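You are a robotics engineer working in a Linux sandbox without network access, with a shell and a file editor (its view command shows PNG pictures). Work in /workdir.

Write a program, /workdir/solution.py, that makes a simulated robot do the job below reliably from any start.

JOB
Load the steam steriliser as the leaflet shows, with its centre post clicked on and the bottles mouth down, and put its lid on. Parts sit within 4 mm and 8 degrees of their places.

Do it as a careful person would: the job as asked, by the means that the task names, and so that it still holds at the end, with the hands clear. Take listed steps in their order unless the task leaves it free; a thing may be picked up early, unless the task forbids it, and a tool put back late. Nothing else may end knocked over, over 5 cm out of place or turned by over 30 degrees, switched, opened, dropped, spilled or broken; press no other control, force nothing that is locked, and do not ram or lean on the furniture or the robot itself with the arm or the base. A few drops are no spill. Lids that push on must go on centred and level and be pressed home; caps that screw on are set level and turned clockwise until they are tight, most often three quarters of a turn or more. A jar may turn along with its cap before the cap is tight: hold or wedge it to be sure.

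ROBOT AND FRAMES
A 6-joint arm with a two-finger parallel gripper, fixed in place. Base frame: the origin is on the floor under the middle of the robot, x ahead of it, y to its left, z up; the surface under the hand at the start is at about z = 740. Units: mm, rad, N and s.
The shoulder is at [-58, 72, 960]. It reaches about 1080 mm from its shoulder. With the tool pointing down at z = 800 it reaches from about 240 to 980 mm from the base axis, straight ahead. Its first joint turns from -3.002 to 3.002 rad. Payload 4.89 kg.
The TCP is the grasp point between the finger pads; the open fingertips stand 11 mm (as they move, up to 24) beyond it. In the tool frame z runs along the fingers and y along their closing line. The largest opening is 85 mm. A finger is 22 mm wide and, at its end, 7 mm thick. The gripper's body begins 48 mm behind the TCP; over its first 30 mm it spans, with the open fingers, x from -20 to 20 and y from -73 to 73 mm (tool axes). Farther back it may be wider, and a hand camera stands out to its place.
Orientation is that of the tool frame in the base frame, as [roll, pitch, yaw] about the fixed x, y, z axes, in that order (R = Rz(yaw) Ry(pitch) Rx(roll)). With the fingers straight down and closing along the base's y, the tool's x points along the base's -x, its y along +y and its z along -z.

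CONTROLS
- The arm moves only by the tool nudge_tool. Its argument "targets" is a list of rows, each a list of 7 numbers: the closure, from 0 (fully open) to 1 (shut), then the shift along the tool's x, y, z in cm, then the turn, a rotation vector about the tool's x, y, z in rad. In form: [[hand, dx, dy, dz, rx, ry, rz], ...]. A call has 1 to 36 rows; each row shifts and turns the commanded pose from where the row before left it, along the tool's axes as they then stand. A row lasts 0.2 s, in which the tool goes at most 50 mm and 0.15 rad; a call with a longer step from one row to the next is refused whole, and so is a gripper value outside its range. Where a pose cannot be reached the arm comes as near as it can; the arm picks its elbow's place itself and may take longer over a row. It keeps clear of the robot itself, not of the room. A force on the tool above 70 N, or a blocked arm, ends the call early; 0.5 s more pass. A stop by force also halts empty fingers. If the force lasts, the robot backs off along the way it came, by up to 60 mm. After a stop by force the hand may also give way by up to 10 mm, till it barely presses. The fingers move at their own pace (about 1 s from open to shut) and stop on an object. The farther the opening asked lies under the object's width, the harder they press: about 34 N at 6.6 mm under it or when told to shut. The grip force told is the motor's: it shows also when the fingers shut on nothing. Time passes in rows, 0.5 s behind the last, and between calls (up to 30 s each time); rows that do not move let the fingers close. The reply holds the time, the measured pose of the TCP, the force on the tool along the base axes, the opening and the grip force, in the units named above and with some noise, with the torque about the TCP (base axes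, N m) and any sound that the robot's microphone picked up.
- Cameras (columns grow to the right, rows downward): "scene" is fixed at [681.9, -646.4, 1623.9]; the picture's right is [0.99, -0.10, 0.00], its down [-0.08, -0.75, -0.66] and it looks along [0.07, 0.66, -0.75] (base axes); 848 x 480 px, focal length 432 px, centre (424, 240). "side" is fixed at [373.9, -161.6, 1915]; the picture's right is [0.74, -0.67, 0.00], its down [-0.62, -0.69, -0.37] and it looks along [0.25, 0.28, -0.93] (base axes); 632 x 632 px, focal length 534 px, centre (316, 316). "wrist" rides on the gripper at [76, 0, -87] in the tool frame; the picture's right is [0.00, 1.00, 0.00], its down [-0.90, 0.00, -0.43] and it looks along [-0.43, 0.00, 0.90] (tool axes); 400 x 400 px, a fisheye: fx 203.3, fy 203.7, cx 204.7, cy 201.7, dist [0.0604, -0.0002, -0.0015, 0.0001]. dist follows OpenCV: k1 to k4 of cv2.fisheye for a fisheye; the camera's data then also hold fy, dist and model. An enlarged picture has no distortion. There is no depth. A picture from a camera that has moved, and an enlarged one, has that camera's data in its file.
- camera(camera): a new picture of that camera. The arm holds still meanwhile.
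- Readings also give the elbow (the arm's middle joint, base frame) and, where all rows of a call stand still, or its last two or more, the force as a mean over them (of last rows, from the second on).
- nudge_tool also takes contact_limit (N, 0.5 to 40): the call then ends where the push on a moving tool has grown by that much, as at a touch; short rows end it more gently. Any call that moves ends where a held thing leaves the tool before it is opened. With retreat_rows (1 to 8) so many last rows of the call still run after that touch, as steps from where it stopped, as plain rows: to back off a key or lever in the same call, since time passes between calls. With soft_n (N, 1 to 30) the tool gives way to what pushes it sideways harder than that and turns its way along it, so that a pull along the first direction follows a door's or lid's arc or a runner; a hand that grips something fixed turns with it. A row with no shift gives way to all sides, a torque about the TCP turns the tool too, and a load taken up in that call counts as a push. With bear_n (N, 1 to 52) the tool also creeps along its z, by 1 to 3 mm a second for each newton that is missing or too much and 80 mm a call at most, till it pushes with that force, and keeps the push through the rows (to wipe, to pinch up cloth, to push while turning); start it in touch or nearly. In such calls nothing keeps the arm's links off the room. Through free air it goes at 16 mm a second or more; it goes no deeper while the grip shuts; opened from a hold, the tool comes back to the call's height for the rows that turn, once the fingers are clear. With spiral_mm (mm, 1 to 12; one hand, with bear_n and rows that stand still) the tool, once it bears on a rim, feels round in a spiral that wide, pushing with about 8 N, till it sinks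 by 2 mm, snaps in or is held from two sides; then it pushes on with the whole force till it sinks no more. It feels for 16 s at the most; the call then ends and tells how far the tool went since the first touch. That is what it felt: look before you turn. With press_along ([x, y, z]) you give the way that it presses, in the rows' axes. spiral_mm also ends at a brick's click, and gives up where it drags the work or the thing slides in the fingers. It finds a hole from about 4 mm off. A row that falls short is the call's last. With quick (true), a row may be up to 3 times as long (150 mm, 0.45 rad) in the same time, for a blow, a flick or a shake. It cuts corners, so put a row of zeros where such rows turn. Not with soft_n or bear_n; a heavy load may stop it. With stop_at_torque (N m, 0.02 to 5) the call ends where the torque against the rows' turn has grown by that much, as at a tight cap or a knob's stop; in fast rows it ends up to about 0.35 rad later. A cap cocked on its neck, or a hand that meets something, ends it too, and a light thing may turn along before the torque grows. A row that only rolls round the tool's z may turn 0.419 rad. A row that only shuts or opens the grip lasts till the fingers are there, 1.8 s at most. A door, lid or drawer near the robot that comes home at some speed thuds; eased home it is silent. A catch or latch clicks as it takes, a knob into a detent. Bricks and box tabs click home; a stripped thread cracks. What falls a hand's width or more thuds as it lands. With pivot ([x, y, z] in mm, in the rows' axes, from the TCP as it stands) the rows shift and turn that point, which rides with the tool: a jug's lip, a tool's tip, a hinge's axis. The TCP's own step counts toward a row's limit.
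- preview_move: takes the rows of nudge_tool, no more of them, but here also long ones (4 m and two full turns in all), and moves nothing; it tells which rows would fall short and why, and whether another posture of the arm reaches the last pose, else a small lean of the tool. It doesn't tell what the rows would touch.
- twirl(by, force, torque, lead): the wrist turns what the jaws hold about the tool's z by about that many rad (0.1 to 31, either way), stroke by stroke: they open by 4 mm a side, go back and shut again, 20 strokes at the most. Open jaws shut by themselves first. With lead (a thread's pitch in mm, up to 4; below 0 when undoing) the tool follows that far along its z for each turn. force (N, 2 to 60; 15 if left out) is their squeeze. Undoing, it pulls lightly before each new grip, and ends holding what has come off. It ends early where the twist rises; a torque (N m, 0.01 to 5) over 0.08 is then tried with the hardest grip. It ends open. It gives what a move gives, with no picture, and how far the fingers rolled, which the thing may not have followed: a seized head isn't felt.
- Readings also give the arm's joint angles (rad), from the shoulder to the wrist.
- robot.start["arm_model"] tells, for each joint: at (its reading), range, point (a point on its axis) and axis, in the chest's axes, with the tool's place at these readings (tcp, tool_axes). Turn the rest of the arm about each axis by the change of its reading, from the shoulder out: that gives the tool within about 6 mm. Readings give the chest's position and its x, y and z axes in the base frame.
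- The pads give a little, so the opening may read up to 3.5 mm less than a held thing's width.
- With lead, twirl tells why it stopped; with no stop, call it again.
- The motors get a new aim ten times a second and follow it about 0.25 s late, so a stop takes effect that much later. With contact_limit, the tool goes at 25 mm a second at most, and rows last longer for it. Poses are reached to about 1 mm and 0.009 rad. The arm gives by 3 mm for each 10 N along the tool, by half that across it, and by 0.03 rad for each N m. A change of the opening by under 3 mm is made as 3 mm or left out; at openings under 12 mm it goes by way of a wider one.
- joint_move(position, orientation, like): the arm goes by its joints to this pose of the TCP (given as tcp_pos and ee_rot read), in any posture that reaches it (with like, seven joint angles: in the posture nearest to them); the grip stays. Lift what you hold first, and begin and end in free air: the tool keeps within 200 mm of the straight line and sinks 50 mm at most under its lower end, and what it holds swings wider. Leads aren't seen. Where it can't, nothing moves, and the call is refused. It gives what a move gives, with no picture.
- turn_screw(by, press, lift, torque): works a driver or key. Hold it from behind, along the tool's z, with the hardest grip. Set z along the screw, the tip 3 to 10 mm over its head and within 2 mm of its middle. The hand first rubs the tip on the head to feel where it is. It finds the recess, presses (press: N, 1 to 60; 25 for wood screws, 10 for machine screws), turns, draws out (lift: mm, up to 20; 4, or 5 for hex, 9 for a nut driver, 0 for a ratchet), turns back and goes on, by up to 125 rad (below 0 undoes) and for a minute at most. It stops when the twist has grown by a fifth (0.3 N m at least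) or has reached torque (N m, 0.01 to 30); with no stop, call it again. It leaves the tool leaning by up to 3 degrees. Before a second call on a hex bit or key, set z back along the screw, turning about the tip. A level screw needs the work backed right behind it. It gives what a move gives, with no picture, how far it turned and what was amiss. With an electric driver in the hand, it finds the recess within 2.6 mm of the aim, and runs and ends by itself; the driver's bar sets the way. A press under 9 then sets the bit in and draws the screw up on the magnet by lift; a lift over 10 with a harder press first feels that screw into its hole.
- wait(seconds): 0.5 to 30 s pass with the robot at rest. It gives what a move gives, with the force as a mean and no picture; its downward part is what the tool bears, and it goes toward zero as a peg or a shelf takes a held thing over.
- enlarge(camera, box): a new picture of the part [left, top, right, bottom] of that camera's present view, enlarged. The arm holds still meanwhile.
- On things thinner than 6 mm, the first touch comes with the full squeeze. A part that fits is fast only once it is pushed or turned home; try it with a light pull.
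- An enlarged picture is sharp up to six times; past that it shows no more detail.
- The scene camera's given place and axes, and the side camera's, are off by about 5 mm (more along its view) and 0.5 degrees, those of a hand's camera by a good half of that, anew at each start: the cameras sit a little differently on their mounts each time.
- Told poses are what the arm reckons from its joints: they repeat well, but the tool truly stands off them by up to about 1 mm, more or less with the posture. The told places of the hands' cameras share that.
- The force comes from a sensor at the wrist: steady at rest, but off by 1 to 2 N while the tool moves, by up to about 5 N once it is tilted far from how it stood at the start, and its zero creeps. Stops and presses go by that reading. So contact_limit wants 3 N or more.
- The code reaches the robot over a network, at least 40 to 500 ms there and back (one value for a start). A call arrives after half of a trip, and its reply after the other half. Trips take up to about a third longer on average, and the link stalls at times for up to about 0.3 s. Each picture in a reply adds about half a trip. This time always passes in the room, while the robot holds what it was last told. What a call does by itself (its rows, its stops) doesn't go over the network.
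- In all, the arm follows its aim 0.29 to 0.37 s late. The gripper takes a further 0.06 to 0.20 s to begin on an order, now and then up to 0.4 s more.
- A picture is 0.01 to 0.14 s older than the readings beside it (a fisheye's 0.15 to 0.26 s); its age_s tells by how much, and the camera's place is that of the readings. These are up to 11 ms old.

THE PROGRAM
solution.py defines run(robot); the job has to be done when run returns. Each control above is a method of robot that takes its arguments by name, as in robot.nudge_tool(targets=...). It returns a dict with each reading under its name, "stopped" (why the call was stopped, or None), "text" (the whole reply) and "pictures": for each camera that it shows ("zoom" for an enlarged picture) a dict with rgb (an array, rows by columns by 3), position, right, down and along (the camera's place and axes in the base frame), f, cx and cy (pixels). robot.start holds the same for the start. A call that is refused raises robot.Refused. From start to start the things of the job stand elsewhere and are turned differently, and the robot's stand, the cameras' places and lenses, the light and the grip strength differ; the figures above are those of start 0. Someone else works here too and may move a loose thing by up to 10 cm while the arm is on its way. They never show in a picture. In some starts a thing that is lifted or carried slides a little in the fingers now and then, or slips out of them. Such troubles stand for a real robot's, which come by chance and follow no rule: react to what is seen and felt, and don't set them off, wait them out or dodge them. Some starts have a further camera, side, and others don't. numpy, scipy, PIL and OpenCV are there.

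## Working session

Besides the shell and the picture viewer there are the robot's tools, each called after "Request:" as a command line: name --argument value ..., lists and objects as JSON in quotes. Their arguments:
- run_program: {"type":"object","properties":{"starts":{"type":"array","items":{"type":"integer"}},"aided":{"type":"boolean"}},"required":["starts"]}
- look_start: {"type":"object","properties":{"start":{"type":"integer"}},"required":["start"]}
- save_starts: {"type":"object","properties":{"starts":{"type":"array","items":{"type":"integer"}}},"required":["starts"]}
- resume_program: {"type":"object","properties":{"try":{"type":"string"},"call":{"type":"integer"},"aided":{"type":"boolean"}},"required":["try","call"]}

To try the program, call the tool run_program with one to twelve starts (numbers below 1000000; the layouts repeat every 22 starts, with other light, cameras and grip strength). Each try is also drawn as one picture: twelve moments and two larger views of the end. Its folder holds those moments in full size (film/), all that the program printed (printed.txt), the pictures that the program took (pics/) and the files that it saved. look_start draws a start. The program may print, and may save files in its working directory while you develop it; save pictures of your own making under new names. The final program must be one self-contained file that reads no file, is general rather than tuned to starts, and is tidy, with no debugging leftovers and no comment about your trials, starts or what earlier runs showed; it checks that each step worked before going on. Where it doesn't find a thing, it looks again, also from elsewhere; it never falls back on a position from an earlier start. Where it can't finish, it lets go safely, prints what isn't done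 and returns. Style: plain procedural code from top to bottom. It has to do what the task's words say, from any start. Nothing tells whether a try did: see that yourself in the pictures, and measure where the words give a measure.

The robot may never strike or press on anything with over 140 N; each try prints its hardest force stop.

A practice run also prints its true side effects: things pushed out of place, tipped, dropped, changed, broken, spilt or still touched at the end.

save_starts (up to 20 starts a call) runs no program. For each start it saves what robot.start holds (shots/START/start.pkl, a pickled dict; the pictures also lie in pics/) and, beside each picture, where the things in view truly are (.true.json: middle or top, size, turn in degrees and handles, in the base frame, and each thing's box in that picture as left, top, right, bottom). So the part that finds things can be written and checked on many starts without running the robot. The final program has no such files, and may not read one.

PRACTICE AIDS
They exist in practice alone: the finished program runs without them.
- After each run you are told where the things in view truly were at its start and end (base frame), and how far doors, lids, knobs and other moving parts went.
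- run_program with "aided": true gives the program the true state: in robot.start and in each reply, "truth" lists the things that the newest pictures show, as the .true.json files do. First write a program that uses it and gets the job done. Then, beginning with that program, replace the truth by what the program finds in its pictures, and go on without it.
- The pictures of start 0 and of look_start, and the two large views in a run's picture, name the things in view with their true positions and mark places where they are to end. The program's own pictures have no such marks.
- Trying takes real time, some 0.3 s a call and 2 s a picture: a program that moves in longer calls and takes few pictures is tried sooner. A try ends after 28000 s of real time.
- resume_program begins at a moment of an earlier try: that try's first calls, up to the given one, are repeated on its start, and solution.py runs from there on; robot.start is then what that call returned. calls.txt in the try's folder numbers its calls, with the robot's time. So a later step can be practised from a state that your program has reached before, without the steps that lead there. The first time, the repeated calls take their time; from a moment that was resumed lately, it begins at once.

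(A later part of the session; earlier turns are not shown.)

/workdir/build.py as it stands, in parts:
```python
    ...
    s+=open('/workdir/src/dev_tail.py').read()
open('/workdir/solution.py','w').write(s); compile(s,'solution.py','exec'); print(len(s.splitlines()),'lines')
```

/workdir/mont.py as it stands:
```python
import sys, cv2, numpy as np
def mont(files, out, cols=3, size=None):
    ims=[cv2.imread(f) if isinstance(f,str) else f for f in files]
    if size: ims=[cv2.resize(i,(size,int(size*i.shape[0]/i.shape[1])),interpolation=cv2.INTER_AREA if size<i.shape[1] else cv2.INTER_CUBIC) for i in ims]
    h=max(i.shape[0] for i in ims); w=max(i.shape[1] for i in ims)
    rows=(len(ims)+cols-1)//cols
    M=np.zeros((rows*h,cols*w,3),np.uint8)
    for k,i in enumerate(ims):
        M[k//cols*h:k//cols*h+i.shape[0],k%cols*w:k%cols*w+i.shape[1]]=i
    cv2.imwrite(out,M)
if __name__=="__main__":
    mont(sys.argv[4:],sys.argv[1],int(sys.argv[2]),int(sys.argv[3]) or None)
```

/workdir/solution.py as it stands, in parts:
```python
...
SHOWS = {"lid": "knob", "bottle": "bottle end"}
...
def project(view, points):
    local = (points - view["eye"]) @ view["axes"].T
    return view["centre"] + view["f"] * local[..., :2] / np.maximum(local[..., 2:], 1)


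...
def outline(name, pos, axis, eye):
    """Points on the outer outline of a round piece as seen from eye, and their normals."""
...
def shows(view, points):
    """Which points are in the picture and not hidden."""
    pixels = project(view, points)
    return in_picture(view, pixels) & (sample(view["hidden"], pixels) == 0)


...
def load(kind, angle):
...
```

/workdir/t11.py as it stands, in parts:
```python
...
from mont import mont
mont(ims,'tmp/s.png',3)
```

Request:
run_program --starts '[1]' --aided true

```text
start 1: the program ran to its end; ended at 1220 s after 485 calls; force stops 0; side effects: none; picture: runs/009_start1/film.png
truly, at the start (base frame, mm): steriliser base middle [596.0, 89.0, 772.0], turned -43.0 degrees; bottle rack middle [337.0, 186.0, 763.0], turned 49.0 degrees; teat deck middle [675.0, -176.0, 756.0], turned 135.0 degrees; steriliser lid middle [1087.0, 35.0, 845.0], turned 98.0 degrees; washed bottle middle [526.0, 389.0, 793.0], turned 134.0 degrees; washed cover middle [236.0, 422.0, 764.0], turned -24.0 degrees; washed teat middle [462.0, -9.0, 758.0], turned 150.0 degrees; washed ring middle [851.0, -152.0, 750.0], turned 40.0 degrees; washed bottle middle [537.0, 501.0, 793.0], turned -167.0 degrees; washed cover middle [202.0, 317.0, 764.0], turned -83.0 degrees; washed teat middle [502.0, 224.0, 758.0], turned 113.0 degrees; washed ring middle [909.0, -266.0, 750.0], turned 174.0 degrees; washed bottle middle [406.0, 508.0, 793.0], turned -117.0 degrees; washed cover middle [410.0, 362.0, 764.0], turned -76.0 degrees; washed teat middle [804.0, -55.0, 758.0], turned -25.0 degrees; washed ring middle [803.0, 118.0, 750.0], turned 4.0 degrees
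truly, at the end (base frame, mm): steriliser base middle [596.0, 89.0, 772.0], turned -43.0 degrees; bottle rack middle [596.0, 87.0, 813.0], turned 40.0 degrees; teat deck middle [596.0, 88.0, 922.0], turned 162.0 degrees; steriliser lid middle [597.0, 89.0, 897.0], turned 105.0 degrees; washed bottle middle [655.0, 97.0, 847.0], turned 104.0 degrees; washed cover middle [616.0, 144.0, 818.0], turned 153.0 degrees; washed teat middle [655.0, 100.0, 944.0], turned 162.0 degrees; washed ring middle [577.0, 29.0, 922.0], turned 114.0 degrees; washed bottle middle [574.0, 29.0, 847.0], turned 164.0 degrees; washed cover middle [635.0, 41.0, 818.0], turned -78.0 degrees; washed teat middle [554.0, 133.0, 944.0], turned 131.0 degrees; washed ring middle [555.0, 133.0, 922.0], turned 162.0 degrees; washed bottle middle [556.0, 133.0, 847.0], turned -173.0 degrees; washed cover middle [536.0, 77.0, 818.0], turned -114.0 degrees; washed teat middle [576.0, 30.0, 944.0], turned -10.0 degrees; washed ring middle [656.0, 100.0, 922.0], turned 5.0 degrees
ce: 23.9; joint angles: [-0.208, -0.031, 0.0, 2.37, 3.058, 1.319, -0.274]; elbow: [48.0, 10.1, 1385.0]; joints allow a turn about the too
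   press [ 1.37  0.12 -1.8  -0.    0.01] 756, -2.983]; force: [-3.5, 1.3, 4.1]; mean force: [-3.62, 1.39, 4.13]; moment: [0.08, -0.18, -0.11]; finger_gap: 33.6; finger_force: 23.2; joint angles: [-0.208, -0.031, 0.0, 2.372, 3.06, 1.321, -0.274]; elbow: [48.0, 10.1, 1385.0]; joints allow a turn about the tool's
   press [ 1.37  0.22 -1.9  -0.    0.01] .76, -2.983]; force: [-2.2, 2.3, 9.2]; mean force: [-2.49, 2.01, 8.83]; moment: [-0.2, -0.23, -0.45]; finger_gap: 33.6; finger_force: 23.9; joint angles: [-0.208, -0.03, 0.0, 2.374, 3.067, 1.321, -0.272]; elbow: [49.0, 10.0, 1385.0]; joints allow a turn about the tool's
   press [ 1.27  0.22 -2.   -0.    0.01] 0.763, -2.982]; force: [-2.0, 2.0, 13.7]; mean force: [-2.21, 2.17, 13.18]; moment: [0.1, -0.31, -0.38]; finger_gap: 33.6; finger_force: 23.7; joint angles: [-0.208, -0.028, 0.0, 2.375, 3.075, 1.321, -0.271]; elbow: [49.0, 8.8, 1385.0]; joints allow a turn about the too
   press [ 1.27  0.22 -2.1  -0.    0.02] 0.765, -2.982]; force: [-1.5, 1.6, 15.8]; mean force: [-2.07, 2.13, 15.91]; moment: [0.08, -0.21, 0.0]; finger_gap: 33.6; finger_force: 23.5; joint angles: [-0.208, -0.028, 0.0, 2.377, 3.079, 1.319, -0.271]; elbow: [49.9, 8.9, 1384.7]; joints allow a turn about the tool
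   press [ 1.27  0.22 -2.1  -0.    0.02] 0.768, -2.983]; force: [-2.0, 2.2, 20.2]; mean force: [-2.23, 2.07, 19.98]; moment: [0.08, -0.28, -0.24]; finger_gap: 33.6; finger_force: 24.1; joint angles: [-0.209, -0.026, 0.0, 2.379, 3.086, 1.319, -0.271]; elbow: [49.9, 8.9, 1384.7]; joints allow a turn about the to
   press [ 1.07  0.32 -2.5  -0.    0.02] .771, -2.981]; force: [-2.6, 2.2, 23.9]; mean force: [-2.66, 2.25, 23.76]; moment: [0.09, -0.38, -0.32]; finger_gap: 33.6; finger_force: 23.7; joint angles: [-0.209, -0.024, 0.0, 2.382, 3.093, 1.318, -0.271]; elbow: [51.0, 9.1, 1385.0]; joints allow a turn about the too
   press [ 0.97  0.32 -2.9  -0.    0.03] 0.777, -2.979]; force: [-2.7, 2.5, 27.4]; mean force: [-2.69, 2.4, 27.3]; moment: [0.0, -0.46, -0.3]; finger_gap: 33.6; finger_force: 23.5; joint angles: [-0.209, -0.023, 0.0, 2.384, 3.103, 1.318, -0.272]; elbow: [52.1, 9.0, 1385.0]; joints allow a turn about the tool's
miss [ 1.365  0.205 -5.359  0.    -0.008]
  sight lid [0.6 0.8 0. ] 0.56 1.0
  placed lid [ 4.4  1.  -2.7]
  truth-err lid [ 2.9  0.  -0.2] [208.0, 208.0, 211.0]
cpu 51 t 1220.0
```

```bash
cd /workdir && grep -v "^   press" runs/009_start1/printed.txt | cut -c1-170 | head -150
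```

```text
missing [] (array([761.55489712, 258.28614998, 740.        ]), array([0.71313718, 0.70102451, 0.        ]))
calibration [  0.0058  -0.0029   0.0035  -0.385    1.6672   0.7194 337.2869 185.0887   0.8622] 0.17 [30, 28, 26, 26, 30]
  sight base [0.8 0.2 0. ] 1.0 1.0
  truth-err base [-0.5 -1.   0. ] [216.0, 216.0, 64.0]
rack None cost 0.0 [337.29 185.09 771.92   0.33   0.  ] 147.1
  truth-err rack [ 0.3 -0.8  0. ] [187.0, 187.0, 46.0]
miss [ 0.205 -1.068 -0.222 -0.     0.007]
  gripped rack 17.7 23.9 [0.5, -0.5, 0.4]
  seating 0.0 [595.6   88.03 816.5    0.16  -0.  ]
  held rack [-0.4 -0.5 -0. ] 0.0 0.9 0.62
  held rack [-0.5 -0.5 -0.3] 0.0 0.9 0.62
  truth-err rack [-0.4 -0.3  0.3] [187.0, 187.0, 46.0]
  held rack [-0.3 -0.5 -0. ] 0.0 0.91 0.62
  held rack [-0.4 -0.5 -0.3] 0.0 0.9 0.62
  truth-err rack [-0.1  0.1 -0.4] [187.0, 187.0, 46.0]
stopped: t: 186.2; tcp_pos: [595.4, 88.0, 822.6]; ee_rot: [-3.14, 0.0, -2.981]; force: [0.0, -0.5, 0.8]; moment: [0.1, -0.13, 0.04]; finger_gap: 17.7; finger_force: 24.0;
  short 6.1 [0.0, -0.5, 0.8] [0.1, -0.13, 0.04]
  placed rack [-0.  -0.6  6.1]
  truth-err rack [ 0.4 -0.6  0.1] [187.0, 187.0, 46.0]
post None cost 0.5 [710.18 213.47 769.15  -0.98  -0.45] 191.3
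  sight post [0.8 0.9 0. ] 1.0 1.0
  gripped post 21.9 24.0 [1.1, -0.3, 1.2]
  seating 0.0 [581.79  90.85 869.24  -0.23   1.13]
  held post [-0.3 -0.2 -0. ] 0.0 0.77 0.7
  held post [-0.2 -0.1 -0.7] 13.0 0.76 0.7
  held post [-0.  -0.2  0. ] 0.0 0.67 0.69
  held post [ 0.1 -0.1  0.2] 6.0 0.65 0.7
  carrier [0.2 0.1 0. ] 0.003 20
miss [-0.051  0.267 -0.439  0.006 -0.001]
miss [-0.051  0.467 -0.439 -0.002 -0.006]
stopped: t: 234.7; tcp_pos: [581.8, 90.9, 870.5]; ee_rot: [3.133, 1.126, 2.902]; force: [-0.4, 1.9, -1.8]; moment: [-0.13, -0.51, -0.25]; finger_gap: 21.9; finger_force: 
  short 1.3 [-0.4, 1.9, -1.8] [-0.13, -0.51, -0.25]
miss [ 1.116 -0.107 -1.984  0.002 -0.017]
miss [ 0.016 -0.107  0.016 -0.008  0.002]
  sight post [-0.6  0.3  0. ] 0.52 1.0
  placed post [ 0.9 -0.1 -3. ]
cover 30 cost 0.6 [234.43 420.42 769.45   1.18   0.15] 260.6
  sight cover [2.2 0.9 0. ] 0.96 1.0
  truth-err cover [ 0.8 -0.3 -0.2] [54.0, 54.0, 47.0]
miss [ 0.733 -0.378  0.308  0.003  0.   ]
miss [-0.967  0.422 -0.792 -0.003 -0.002]
miss [ 0.469  0.42  -0.053 -0.003  0.005]
miss [-0.631 -0.98  -0.253 -0.003  0.005]
miss [ 0.169  0.22   0.047  0.006 -0.007]
  gripped cover 50.1 12.1 [0.4, 0.1, 0.2]
miss [ 0.169  0.02  -1.053 -0.003 -0.005]
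  seating 0.1 [616.35 145.12 824.1   -1.84   0.14]
  held cover [ 0.1  0.9 -0. ] 0.0 0.49 0.6
  held cover [-2.8 -0.1  4.5] -85.0 0.59 0.61
  truth-err cover [-0.2 -0.6  0.1] [54.0, 54.0, 47.0]
  held cover [-1.3  0.7  0. ] 0.0 0.53 0.58
  held cover [-2.6 -0.1  1.1] -53.0 0.64 0.57
  truth-err cover [ 0.   0.1 -0.4] [54.0, 54.0, 47.0]
  carrier [ 0.2 -0.7  0. ] -0.003 8
stopped: t: 316.6; tcp_pos: [616.5, 144.4, 823.8]; ee_rot: [-3.14, 0.145, 1.297]; force: [0.2, -1.0, 0.8]; moment: [0.16, 0.0, -0.01]; finger_gap: 49.2; finger_force: 10.
  short -0.3 [0.2, -1.0, 0.8] [0.16, 0.0, -0.01]
miss [-0.642 -0.242 -0.718  0.     0.   ]
  sight cover [ 0.1 -1.3  0. ] 0.79 1.0
  placed cover [-0.1 -1.3 -0.3]
  truth-err cover [ 0.5 -1.1 -0.4] [54.0, 54.0, 47.0]
cover 150 cost 0.4 [407.92 360.69 769.45   0.8    0.15] 323.7
  sight cover [1.6 0.7 0. ] 0.96 1.0
  truth-err cover [-0.2 -0.3 -0.2] [54.0, 54.0, 47.0]
  gripped cover 49.5 10.3 [0.6, 0.2, 2.1]
miss [-0.191  0.326 -0.853  0.002 -0.002]
  seating 0.0 [535.39  76.48 823.8    0.16   0.15]
  held cover [-0.  -1.4 -0. ] 0.0 0.52 0.61
  held cover [-1.5 -0.   1.2] -52.0 0.58 0.58
  truth-err cover [-0.3 -0.2 -0.2] [54.0, 54.0, 47.0]
miss [-1.086 -0.085 -0.299 -0.002 -0.   ]
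miss [ 0.314  0.215  0.801 -0.002 -0.   ]
  held cover [-0.5  0.7  0. ] 0.0 0.62 0.58
  held cover [-2.5 -0.1  2.6] -61.0 0.58 0.59
  truth-err cover [ 0.1 -0.6  0.7] [54.0, 54.0, 47.0]
  carrier [0.4 0.4 0. ] -0.002 8
stopped: t: 373.2; tcp_pos: [535.8, 76.8, 823.7]; ee_rot: [-3.134, 0.149, -2.983]; force: [0.1, 0.5, 0.2]; moment: [-0.05, -0.01, -0.02]; finger_gap: 49.5; finger_force: 
  short -0.1 [0.1, 0.5, 0.2] [-0.05, -0.01, -0.02]
miss [ 0.23   0.213 -0.08   0.008 -0.   ]
  sight cover [ 0.1 -0.1  0. ] 0.75 1.0
  placed cover [ 0.2 -0.5 -0.1]
  truth-err cover [ 0.3 -0.8 -0.2] [54.0, 54.0, 47.0]
cover 270 cost 0.6 [200.68 314.86 769.45   2.2    0.15] 380.0
  sight cover [0.9 1.2 0. ] 0.97 1.0
  truth-err cover [-0.7 -0.5 -0.2] [54.0, 54.0, 47.0]
  gripped cover 49.5 11.4 [0.5, -0.7, 1.6]
miss [-0.673  0.838  0.047  0.001 -0.007]
miss [ 0.727 -0.262 -0.153  0.001  0.002]
  seating 0.1 [635.41  40.04 823.7    2.3    0.15]
  held cover [-0.5  0.3  0. ] 0.0 0.44 0.58
  held cover [-2.1 -0.1  2.4] -55.0 0.61 0.58
  truth-err cover [0.4 0.1 0.1] [54.0, 54.0, 47.0]
travel slack -0.8 [201.4  315.7  799.     2.2    0.15] [635.41  40.04 849.7    2.3    0.15]
  held cover [-0.5 -0.   0. ] 0.0 0.55 0.59
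  held cover [-3.5  0.3  5.6] -67.0 0.68 0.6
  truth-err cover [ 0.  -0.5  0. ] [54.0, 54.0, 47.0]
  carrier [-0.7 -0.1  0. ] 0.002 8
stopped: t: 429.2; tcp_pos: [635.1, 40.1, 823.3]; ee_rot: [-3.141, 0.152, -0.843]; force: [-0.3, -0.2, 1.5]; moment: [0.0, -0.1, 0.0]; finger_gap: 49.5; finger_force: 11.
  short -0.4 [-0.3, -0.2, 1.5] [0.0, -0.1, 0.0]
  sight cover [-0.5 -0.7  0. ] 0.75 1.0
  placed cover [-0.2 -0.6 -0.4]
  truth-err cover [-0.5 -1.3 -0.6] [54.0, 54.0, 47.0]
bottle 90 cost 0.0 [405.97 506.23 832.     0.97   0.  ] 434.4
  sight bottle [1.1 1.6 0. ] 0.81 1.0
  truth-err bottle [ 1.1 -0.2 -0.2] [54.0, 54.0, 106.0]
  gripped bottle 51.9 14.6 [0.3, 0.0, 0.6]
  seating 0.0 [555.91 133.62 886.     0.    -0.  ]
  held bottle [ 0.8 -0.6  0. ] 0.0 0.91 0.57
  held bottle [ 2.5 -0.4  0.9] 39.0 0.99 0.58
  truth-err bottle [ 0.2 -0.1 -0.4] [54.0, 54.0, 106.0]
travel slack -1.1 [407.1  507.6  861.8    0.98  -0.  ] [555.91 133.62 944.     0.    -0.  ]
  held bottle [ 0.3 -0.5 -0. ] 0.0 0.79 0.57
  held bottle [9.  0.  3.1] 112.0 0.51 0.6
  truth-err bottle [ 1.1  0.1 -0.5] [54.0, 54.0, 106.0]
  carrier [ 0.4 -0.4  0. ] -0.0 11
miss [-0.49  -0.069  0.3    0.    -0.007]
stopped: t: 484.6; tcp_pos: [556.5, 133.3, 886.1]; ee_rot: [3.14, 0.0, -3.14]; force: [0.2, 0.1, 0.6]; moment: [0.02, -0.01, 0.01]; finger_gap: 51.9; finger_force: 15.0; 
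  short 0.1 [0.2, 0.1, 0.6] [0.02, -0.01, 0.01]
  sight bottle [ 0.4 -1.   0. ] 0.7 1.0
  placed bottle [ 0.8 -0.8  0.1]
  truth-err bottle [ 1.4 -0.4 -0. ] [54.0, 54.0, 106.0]
bottle 210 cost 0.0 [536.54 499.4  832.     0.81   0.  ] 489.9
  sight bottle [0.9 1.4 0. ] 0.77 1.0
  truth-err bottle [ 0.4 -0.2 -0.2] [54.0, 54.0, 106.0]
  gripped bottle 51.3 15.6 [-0.1, 0.2, 0.3]
  seating 0.0 [574.75  29.88 886.2    0.32   0.  ]
  held bottle [ 0.6  0.  -0. ] 0.0 0.89 0.56
  held bottle [2.2 0.  1. ] 40.0 0.92 0.57
  truth-err bottle [ 0.8  0.2 -0.2] [54.0, 54.0, 106.0]
travel slack -1.1 [537.4  500.5  862.1    0.81   0.  ] [574.75  29.88 944.2    0.32   0.  ]
miss [-0.249  0.122 -0.299 -0.006 -0.003]
miss [-0.149 -0.078  0.701  0.003  0.004]
  held bottle [ 0.4 -0.1 -0. ] 0.0 0.83 0.57
  held bottle [ 2.2 -0.1  0.9] 42.0 1.0 0.58
  truth-err bottle [ 0.2 -0.6 -0.5] [54.0, 54.0, 106.0]
  carrier [-0.2 -0.1  0. ] -0.002 9
stopped: t: 539.9; tcp_pos: [574.3, 29.5, 886.3]; ee_rot: [-3.136, 0.0, -2.829]; force: [-0.1, 0.0, 0.9]; moment: [0.02, -0.04, 0.03]; finger_gap: 51.6; finger_force: 13.
  short 0.1 [-0.1, 0.0, 0.9] [0.02, -0.04, 0.03]
  sight bottle [1.1 0.1 0. ] 0.66 1.0
  placed bottle [ 1.  -0.7  0.1]
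  truth-err bottle [ 1.7 -0.4 -0. ] [54.0, 54.0, 106.0]
bottle 330 cost 0.0 [526.17 387.31 832.     0.69   0.  ] 545.2
  sight bottle [1.  1.1 0. ] 0.77 1.0
  truth-err bottle [ 1.1 -0.6 -0.2] [54.0, 54.0, 106.0]
miss [ 0.071 -0.015 -0.005 -0.002  0.006]
  gripped bottle 52.5 14.6 [0.0, -0.4, 0.2]
miss [-0.029 -0.015 -0.705 -0.003 -0.002]
miss [ 0.171  0.185  0.295  0.007 -0.007]
miss [ 0.171 -0.015  0.195 -0.003  0.005]
  seating 0.0 [655.72  97.27 886.4    0.16  -0.  ]
  held bottle [ 0.6 -0.4  0. ] 0.0 0.92 0.57
```

View /workdir/runs/009_start1/film.png

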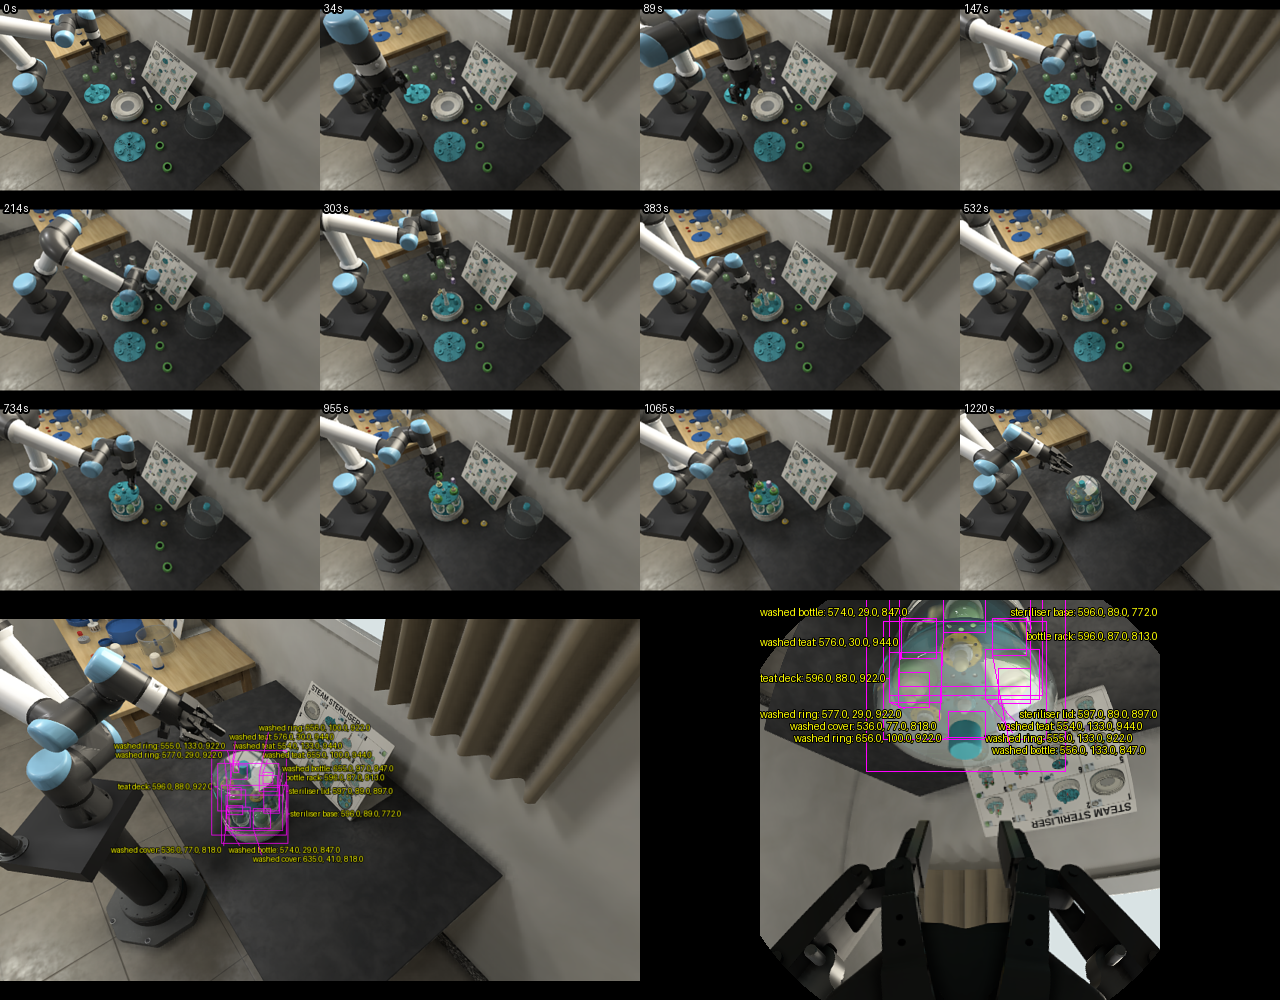

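```bash
cd /workdir && grep  "^   press" runs/009_start1/printed.txt | sed -E 's/; joint angles.*//; s/\] [^;]*; force/] force/; s/mean force[^;]*;//' | head -9; grep -i -o "[^;]*\(click\|thud\|sound\|heard\)[^;]*" runs/009_start1/printed.txt runs/009_start1/calls.txt; tail -n +151 runs/009_start1/printed.txt | grep -v "^   press\|^miss\|^stopped\|truth-err\|travel slack\|seating" | cut -c1-100 | tr '\n' '|' | sed -E 's/ +/ /g; s/\|([a-z])/\n\1/g'
```

```text
   press [ 0.15  0.07  1.16 -0.    0.  ] force: [-0.3, 2.3, 2.4];  moment: [-0.22, -0.59, -0.33]; finger_gap: 21.9; finger_force: 23.7
   press [-0.25  0.07  0.96 -0.    0.01] force: [-0.5, 2.4, 7.2];  moment: [-0.24, -0.66, -0.33]; finger_gap: 21.9; finger_force: 23.6
   press [-0.45  0.57  0.76 -0.    0.01] force: [-2.3, 2.4, 12.1];  moment: [-0.21, -0.65, -0.27]; finger_gap: 21.9; finger_force: 24.2
   press [-0.35  0.37 -0.04 -0.    0.01] force: [-2.4, 2.8, 13.3];  moment: [-0.14, -0.76, -0.19]; finger_gap: 21.9; finger_force: 23.4
   press [-0.45  0.27 -0.24  0.    0.02] force: [0.1, 4.3, 22.6];  moment: [-0.22, -0.94, -0.22]; finger_gap: 21.9; finger_force: 23.9
   press [-0.55  0.27 -0.44 -0.    0.02] force: [0.3, 1.6, 23.1];  moment: [-0.3, -0.89, -0.17]; finger_gap: 21.9; finger_force: 23.5
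   press [-0.75  0.37 -1.24  0.01  0.03] force: [1.4, 1.9, 27.2];  moment: [-0.24, -0.99, -0.26]; finger_gap: 21.9; finger_force: 24.2
   press [-0.55  0.17 -3.44  0.01  0.03] force: [1.9, 2.1, 26.6];  moment: [-0.31, -1.18, -0.31]; finger_gap: 21.9; finger_force: 23.5
   press [ 1.77  0.12 -1.6  -0.    0.01] force: [-1.2, 2.2, -0.4];  moment: [-0.12, -0.26, -0.28]; finger_gap: 33.6; finger_force: 23.9
 gripped bottle 52.5 14.6 [0.0, -0.4, 0.2]| held bottle [ 0.6 -0.4 0. ] 0.0 0.92 0.57| held bottle [ 1.7 -0.3 1.1] 34.0 0.96 0.57| held bottle [-0.1 -0.7 0. ] 0.0 0.78 0.57| held bottle [ 3.7 -0.2 -0.4] 48.0 0.77 0.57| carrier [ 0.4 -0.2 0. ] 0.001 7| short -0.2 [0.1, -0.3, 0.3] [0.04, -0.02, 0.01]| sight bottle [-0.1 -0.3 0. ] 0.81 1.0| placed bottle [-0.3 -0.4 -0.2]
deck None cost 0.0 [ 672.05 -176.12 771.93 -0.28 0. ] 607.5| gripped deck 26.1 23.7 [0.0, -1.0, -0.3]| held deck [-0.4 -0.7 -0. ] 0.0 0.93 0.62| held deck [-0.4 -0.6 -0.1] -1.0 0.93 0.63| held deck [-0.2 -0.4 0. ] 0.0 0.93 0.63| held deck [-0.2 -0.4 0.1] -1.0 0.93 0.62| short -1.4 [0.1, -0.6, 0.7] [0.09, 0.02, 0.03]| placed deck [-0. 0.6 -1.5]
teat 90 cost 0.0 [803.07 -56.49 767.19 -0.08 0. ] 651.4| sight teat [1.5 0.5 0. ] 1.0 1.0| gripped teat 24.9 4.3 [0.2, -0.1, 0.1]| held teat [ 0.1 -0. 0. ] 0.0 0.56 0.51| held teat [ 0.1 -0. -0.1] 6.0 0.56 0.52| held teat [ 0.2 0.1 -0. ] 0.0 0.55 0.51| held teat [-0.1 -0. 0.6] 7.0 0.56 0.51| carrier [0. 0. 0.] -0.004 20| short -1.6 [0.4, -0.7, 0.1] [0.11, 0.06, 0.03]| sight teat [ 0.7 -0.2 0. ] 0.99 1.0| placed teat [ 0.8 -0.3 -1.6]
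teat 210 cost 0.0 [461.52 -10.17 767.19 -0.03 0. ] 697.1| sight teat [1.1 0.6 0. ] 0.99 1.0| gripped teat 25.2 3.4 [0.0, 0.1, 0.4]| held teat [-0.2 -0.2 0. ] 0.0 0.58 0.5| held teat [-0.1 -0.1 -0. ] 9.0 0.58 0.51| held teat [ 0. -0. -0.] 0.0 0.52 0.51| held teat [ 0. -0. 0.1] 4.0 0.52 0.52| carrier [-0.2 -0. 0. ] 0.008 26| short -1.7 [-0.1, -0.4, 1.2] [0.07, -0.04, 0.04]| sight teat [ 0.1 -0.4 0. ] 0.96 1.0| placed teat [ 1.1 -0.3 -1.8]
teat 330 cost 0.0 [500.85 222.92 767.19 -0.06 0. ] 750.8| sight teat [1.3 0.8 0. ] 1.0 1.0| gripped teat 26.7 7.0 [-0.3, -0.2, 0.0]| held teat [-0.2 -1. 0. ] 0.0 0.36 0.51| held teat [-0.5 0. 0.4] 4.0 0.54 0.52| held teat [ 0.1 -1.1 -0. ] 0.0 0.49 0.51| held teat [-0.2 0.1 0.8] 9.0 0.56 0.51| carrier [-0.2 -0.3 0. ] -0.007 18| short 5.6 [0.8, -0.8, 0.0] [0.14, 0.1, 0.03]| sight teat [-1.7 -1.5 0. ] 0.49 1.0| placed teat [-0.7 0.5 5.6]
ring 90 cost 0.0 [ 850.88 -153.06 762.59 -0.19 0. ] 799.4| sight ring [0.6 0.8 0. ] 1.0 1.0| gripped ring 52.8 22.9 [0.3, -0.9, -0.4]| held ring [-0.2 -0.9 -0. ] 0.0 0.99 0.68| held ring [-0.5 -0.8 0.3] -3.0 1.0 0.69| held ring [ 0.3 -0.7 0. ] 0.0 1.0 0.68| held ring [ 0.1 -0.6 0.3] 2.0 0.99 0.68| carrier [0.2 0.2 0. ] 0.012 12| short -0.2 [0.4, 0.3, 1.5] [0.01, -0.01, 0.02]| sight ring [0.6 0.2 0. ] 0.94 1.0| placed ring [ 1.2 -0.2 -0.2]
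ring 210 cost 0.4 [802.77 116.33 762.59 0.16 0. ] 859.8| sight ring [0.4 1. 0. ] 1.0 1.0| gripped ring 52.8 23.4 [0.3, 0.0, -0.6]| held ring [-0.2 -0.4 -0. ] 0.0 0.94 0.69| held ring [-0.5 -0.3 0.7] 1.0 1.0 0.7| held ring [-0.5 -0.6 -0. ] 0.0 0.97 0.69| held ring [-0.6 -0.5 0.3] 6.0 0.98 0.7| carrier [ 0.3 -0.1 0. ] 0.009 24| short -0.2 [0.3, 0.3, 1.0] [-0.03, 0.03, 0.04]| sight ring [ 0.7 -0.6 0. ] 0.75 1.0| placed ring [ 0.5 -0.4 -0.2]
ring 330 cost 0.5 [ 907.67 -265.9 764.01 -0.3 0.15] 918.7| sight ring [ 1.5 -0.3 0. ] 1.0 1.0| gripped ring 51.9 20.8 [0.6, -0.1, -1.7]| held ring [-0.6 0.2 -0. ] 0.0 1.0 0.65| held ring [-0.3 0.1 -0.7] 2.0 1.0 0.65| held ring [-1. 0. 0.] 0.0 0.91 0.65| held ring [-0.5 0.1 -0.7] 10.0 0.91 0.64| carrier [-0.2 -0.2 0. ] 0.005 11| short -1.2 [1.1, 0.0, 0.0] [-0.05, 0.07, 0.02]| sight ring [ 0.8 -0.9 0. ] 0.68 1.0| placed ring [ 1. -0.8 -1.2]
cup 270 cost 0.4 [573. 333.72 770.68 0.58 0. ] 973.4| sight cup [0.5 3. 0. ] 0.98 1.0| gripped cup 34.8 17.3 [1.1, -0.7, -0.3]| held cup [0.5 0.1 0. ] 0.0 0.85 0.45| held cup [ 0.4 0. -0. ] -14.0 0.86 0.45| held cup [ 0.9 -0.5 0. ] 0.0 0.5 0.45| held cup [-0.1 0.1 1.4] -29.0 0.93 0.46| carrier [0. 0.4 0. ] -0.001 18| short -0.5 [0.2, -0.3, 1.2] [0.07, -0.02, 0.02]| sight cup [-0.6 -0.2 0. ] 0.99 1.0| placed cup [ 0.1 -0.2 -0.5]
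soother 30 cost 0.1 [854.73 -1.68 777.15 -0. 0. ] 1032.4| sight soother [0.9 0.6 0. ] 1.0 1.0| gripped soother 22.8 23.2 [1.1, -0.4, 0.3]| held soother [-0.9 -0.9 0. ] 0.0 0.53 0.5| held soother [-0.9 -0.1 -0.2] 0.0 0.34 0.5| held soother [-0.4 -0.8 0. ] 0.0 0.81 0.51| held soother [-1.5 -0.4 1.5] -15.0 0.74 0.52| short -1.2 [0.3, -0.6, 1.2] [0.08, -0.01, 0.03]| sight soother [ 0.7 -0.8 0. ] 1.0 1.0| placed soother [ 1.1 -0.5 -1.2]
soother 150 cost 0.1 [732.47 -3.93 777.15 0.52 0. ] 1079.6| sight soother [1.1 0.8 0. ] 1.0 1.0| gripped soother 22.8 23.1 [0.1, 0.0, 0.2]| held soother [-0.1 -0.6 0. ] 0.0 0.68 0.52| held soother [-0.9 -0.3 1.6] -4.0 0.82 0.52| held soother [-0.7 -0.7 0. ] 0.0 0.57 0.51| held soother [-0.7 -0.3 0.5] 15.0 0.54 0.51| carrier [ 0.2 -0.2 0. ] -0.007 10| short -1.1 [0.4, 0.0, 1.4] [0.08, 0.02, 0.03]| sight soother [ 0.3 -0.3 0. ] 1.0 1.0| placed soother [ 0.2 -0.2 -1.1]| sight base [1.4 2.9 0. ] 0.06 1.0
lid None cost 2.7 [1076.08 34.03 949.75 0.03 0.75] 1134.0| sight lid [2. 0.4 0. ] 0.72 1.0| gripped lid 33.6 23.7 [0.0, 1.5, -3.0]| held lid [-0.3 -0.2 0. ] 0.0 0.53 0.59| held lid [ 6.1 -0. -7.1] 58.0 0.88 0.6| held lid [-0.2 -0.3 0. ] 0.0 0.5 0.59| held lid [ 2.6 -0.2 -3. ] 37.0 0.99 0.6| short -0.6 [0.3, 2.4, -5.7] [-0.08, -0.28, -0.23]| sight lid [0.6 0.8 0. ] 0.56 1.0| placed lid [ 4.4 1. -2.7]
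cpu 51 t 1220.0|
```

```bash
cd /workdir && cat > kv.py <<'E'
# view kept pictures: python3 kv.py rundir tag[:kind] cols size [slice]
exec(open('/workdir/solution.py').read())
import sys
from mont import mont
np.set_printoptions(suppress=True, linewidth=200)
def loadk(d):
    K=pickle.load(open(d+'/kept.pkl','rb'))
    for k in K: k['view']['rgb']=cv2.imdecode(k['view']['rgb'],1).astype(np.float32)
    return K
def draw(k,things=None,S=1):
    v=k['view']; im=cv2.resize(v['rgb'].astype(np.uint8),None,fx=S,fy=S)[...,::-1].copy()
    for t,col in zip(things or [k['thing']],((0,0,255),(0,255,255),(255,0,255))):
        if t is None: continue
        if 'holes' in t and k['tag'] in('carrier','tray'): pts=t['holes'][1]
        else:
            P=outline(SHOWS.get(t['kind'],t['kind']),t['pos'],t['axis'],v['eye'])[0]; pts=project(v,P[shows(v,P)]) if shows(v,P).any() else []
        for p in pts: cv2.circle(im,tuple(int(round((a+.5)*S-.5)) for a in p),1,col,-1)
    cv2.putText(im,f"{k['tag']} {k['t']:.0f}",(3,14),0,0.5,(255,255,0),1)
    return im
if __name__=='__main__':
    K=loadk(sys.argv[1]); tags=sys.argv[2].split(',')
    sel=[k for k in K if any(k['tag']==t.split(':')[0] and (':' not in t or (k['thing'] or {}).get('kind')==t.split(':')[1]) for t in tags)]
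    if len(sys.argv)>5: sel=eval('sel['+sys.argv[5]+']') if ':' in sys.argv[5] else [sel[i] for i in eval(sys.argv[5])]
    mont([draw(k) for k in sel],'tmp/s.png',int(sys.argv[3]),int(sys.argv[4]))
E
python3 kv.py runs/009_start1 held 5 340 "[0,1,2,3,4,5,10,11,16,17,18,19,24,25,30,31,32,33,36,37]"
```

```text
(no output)
```

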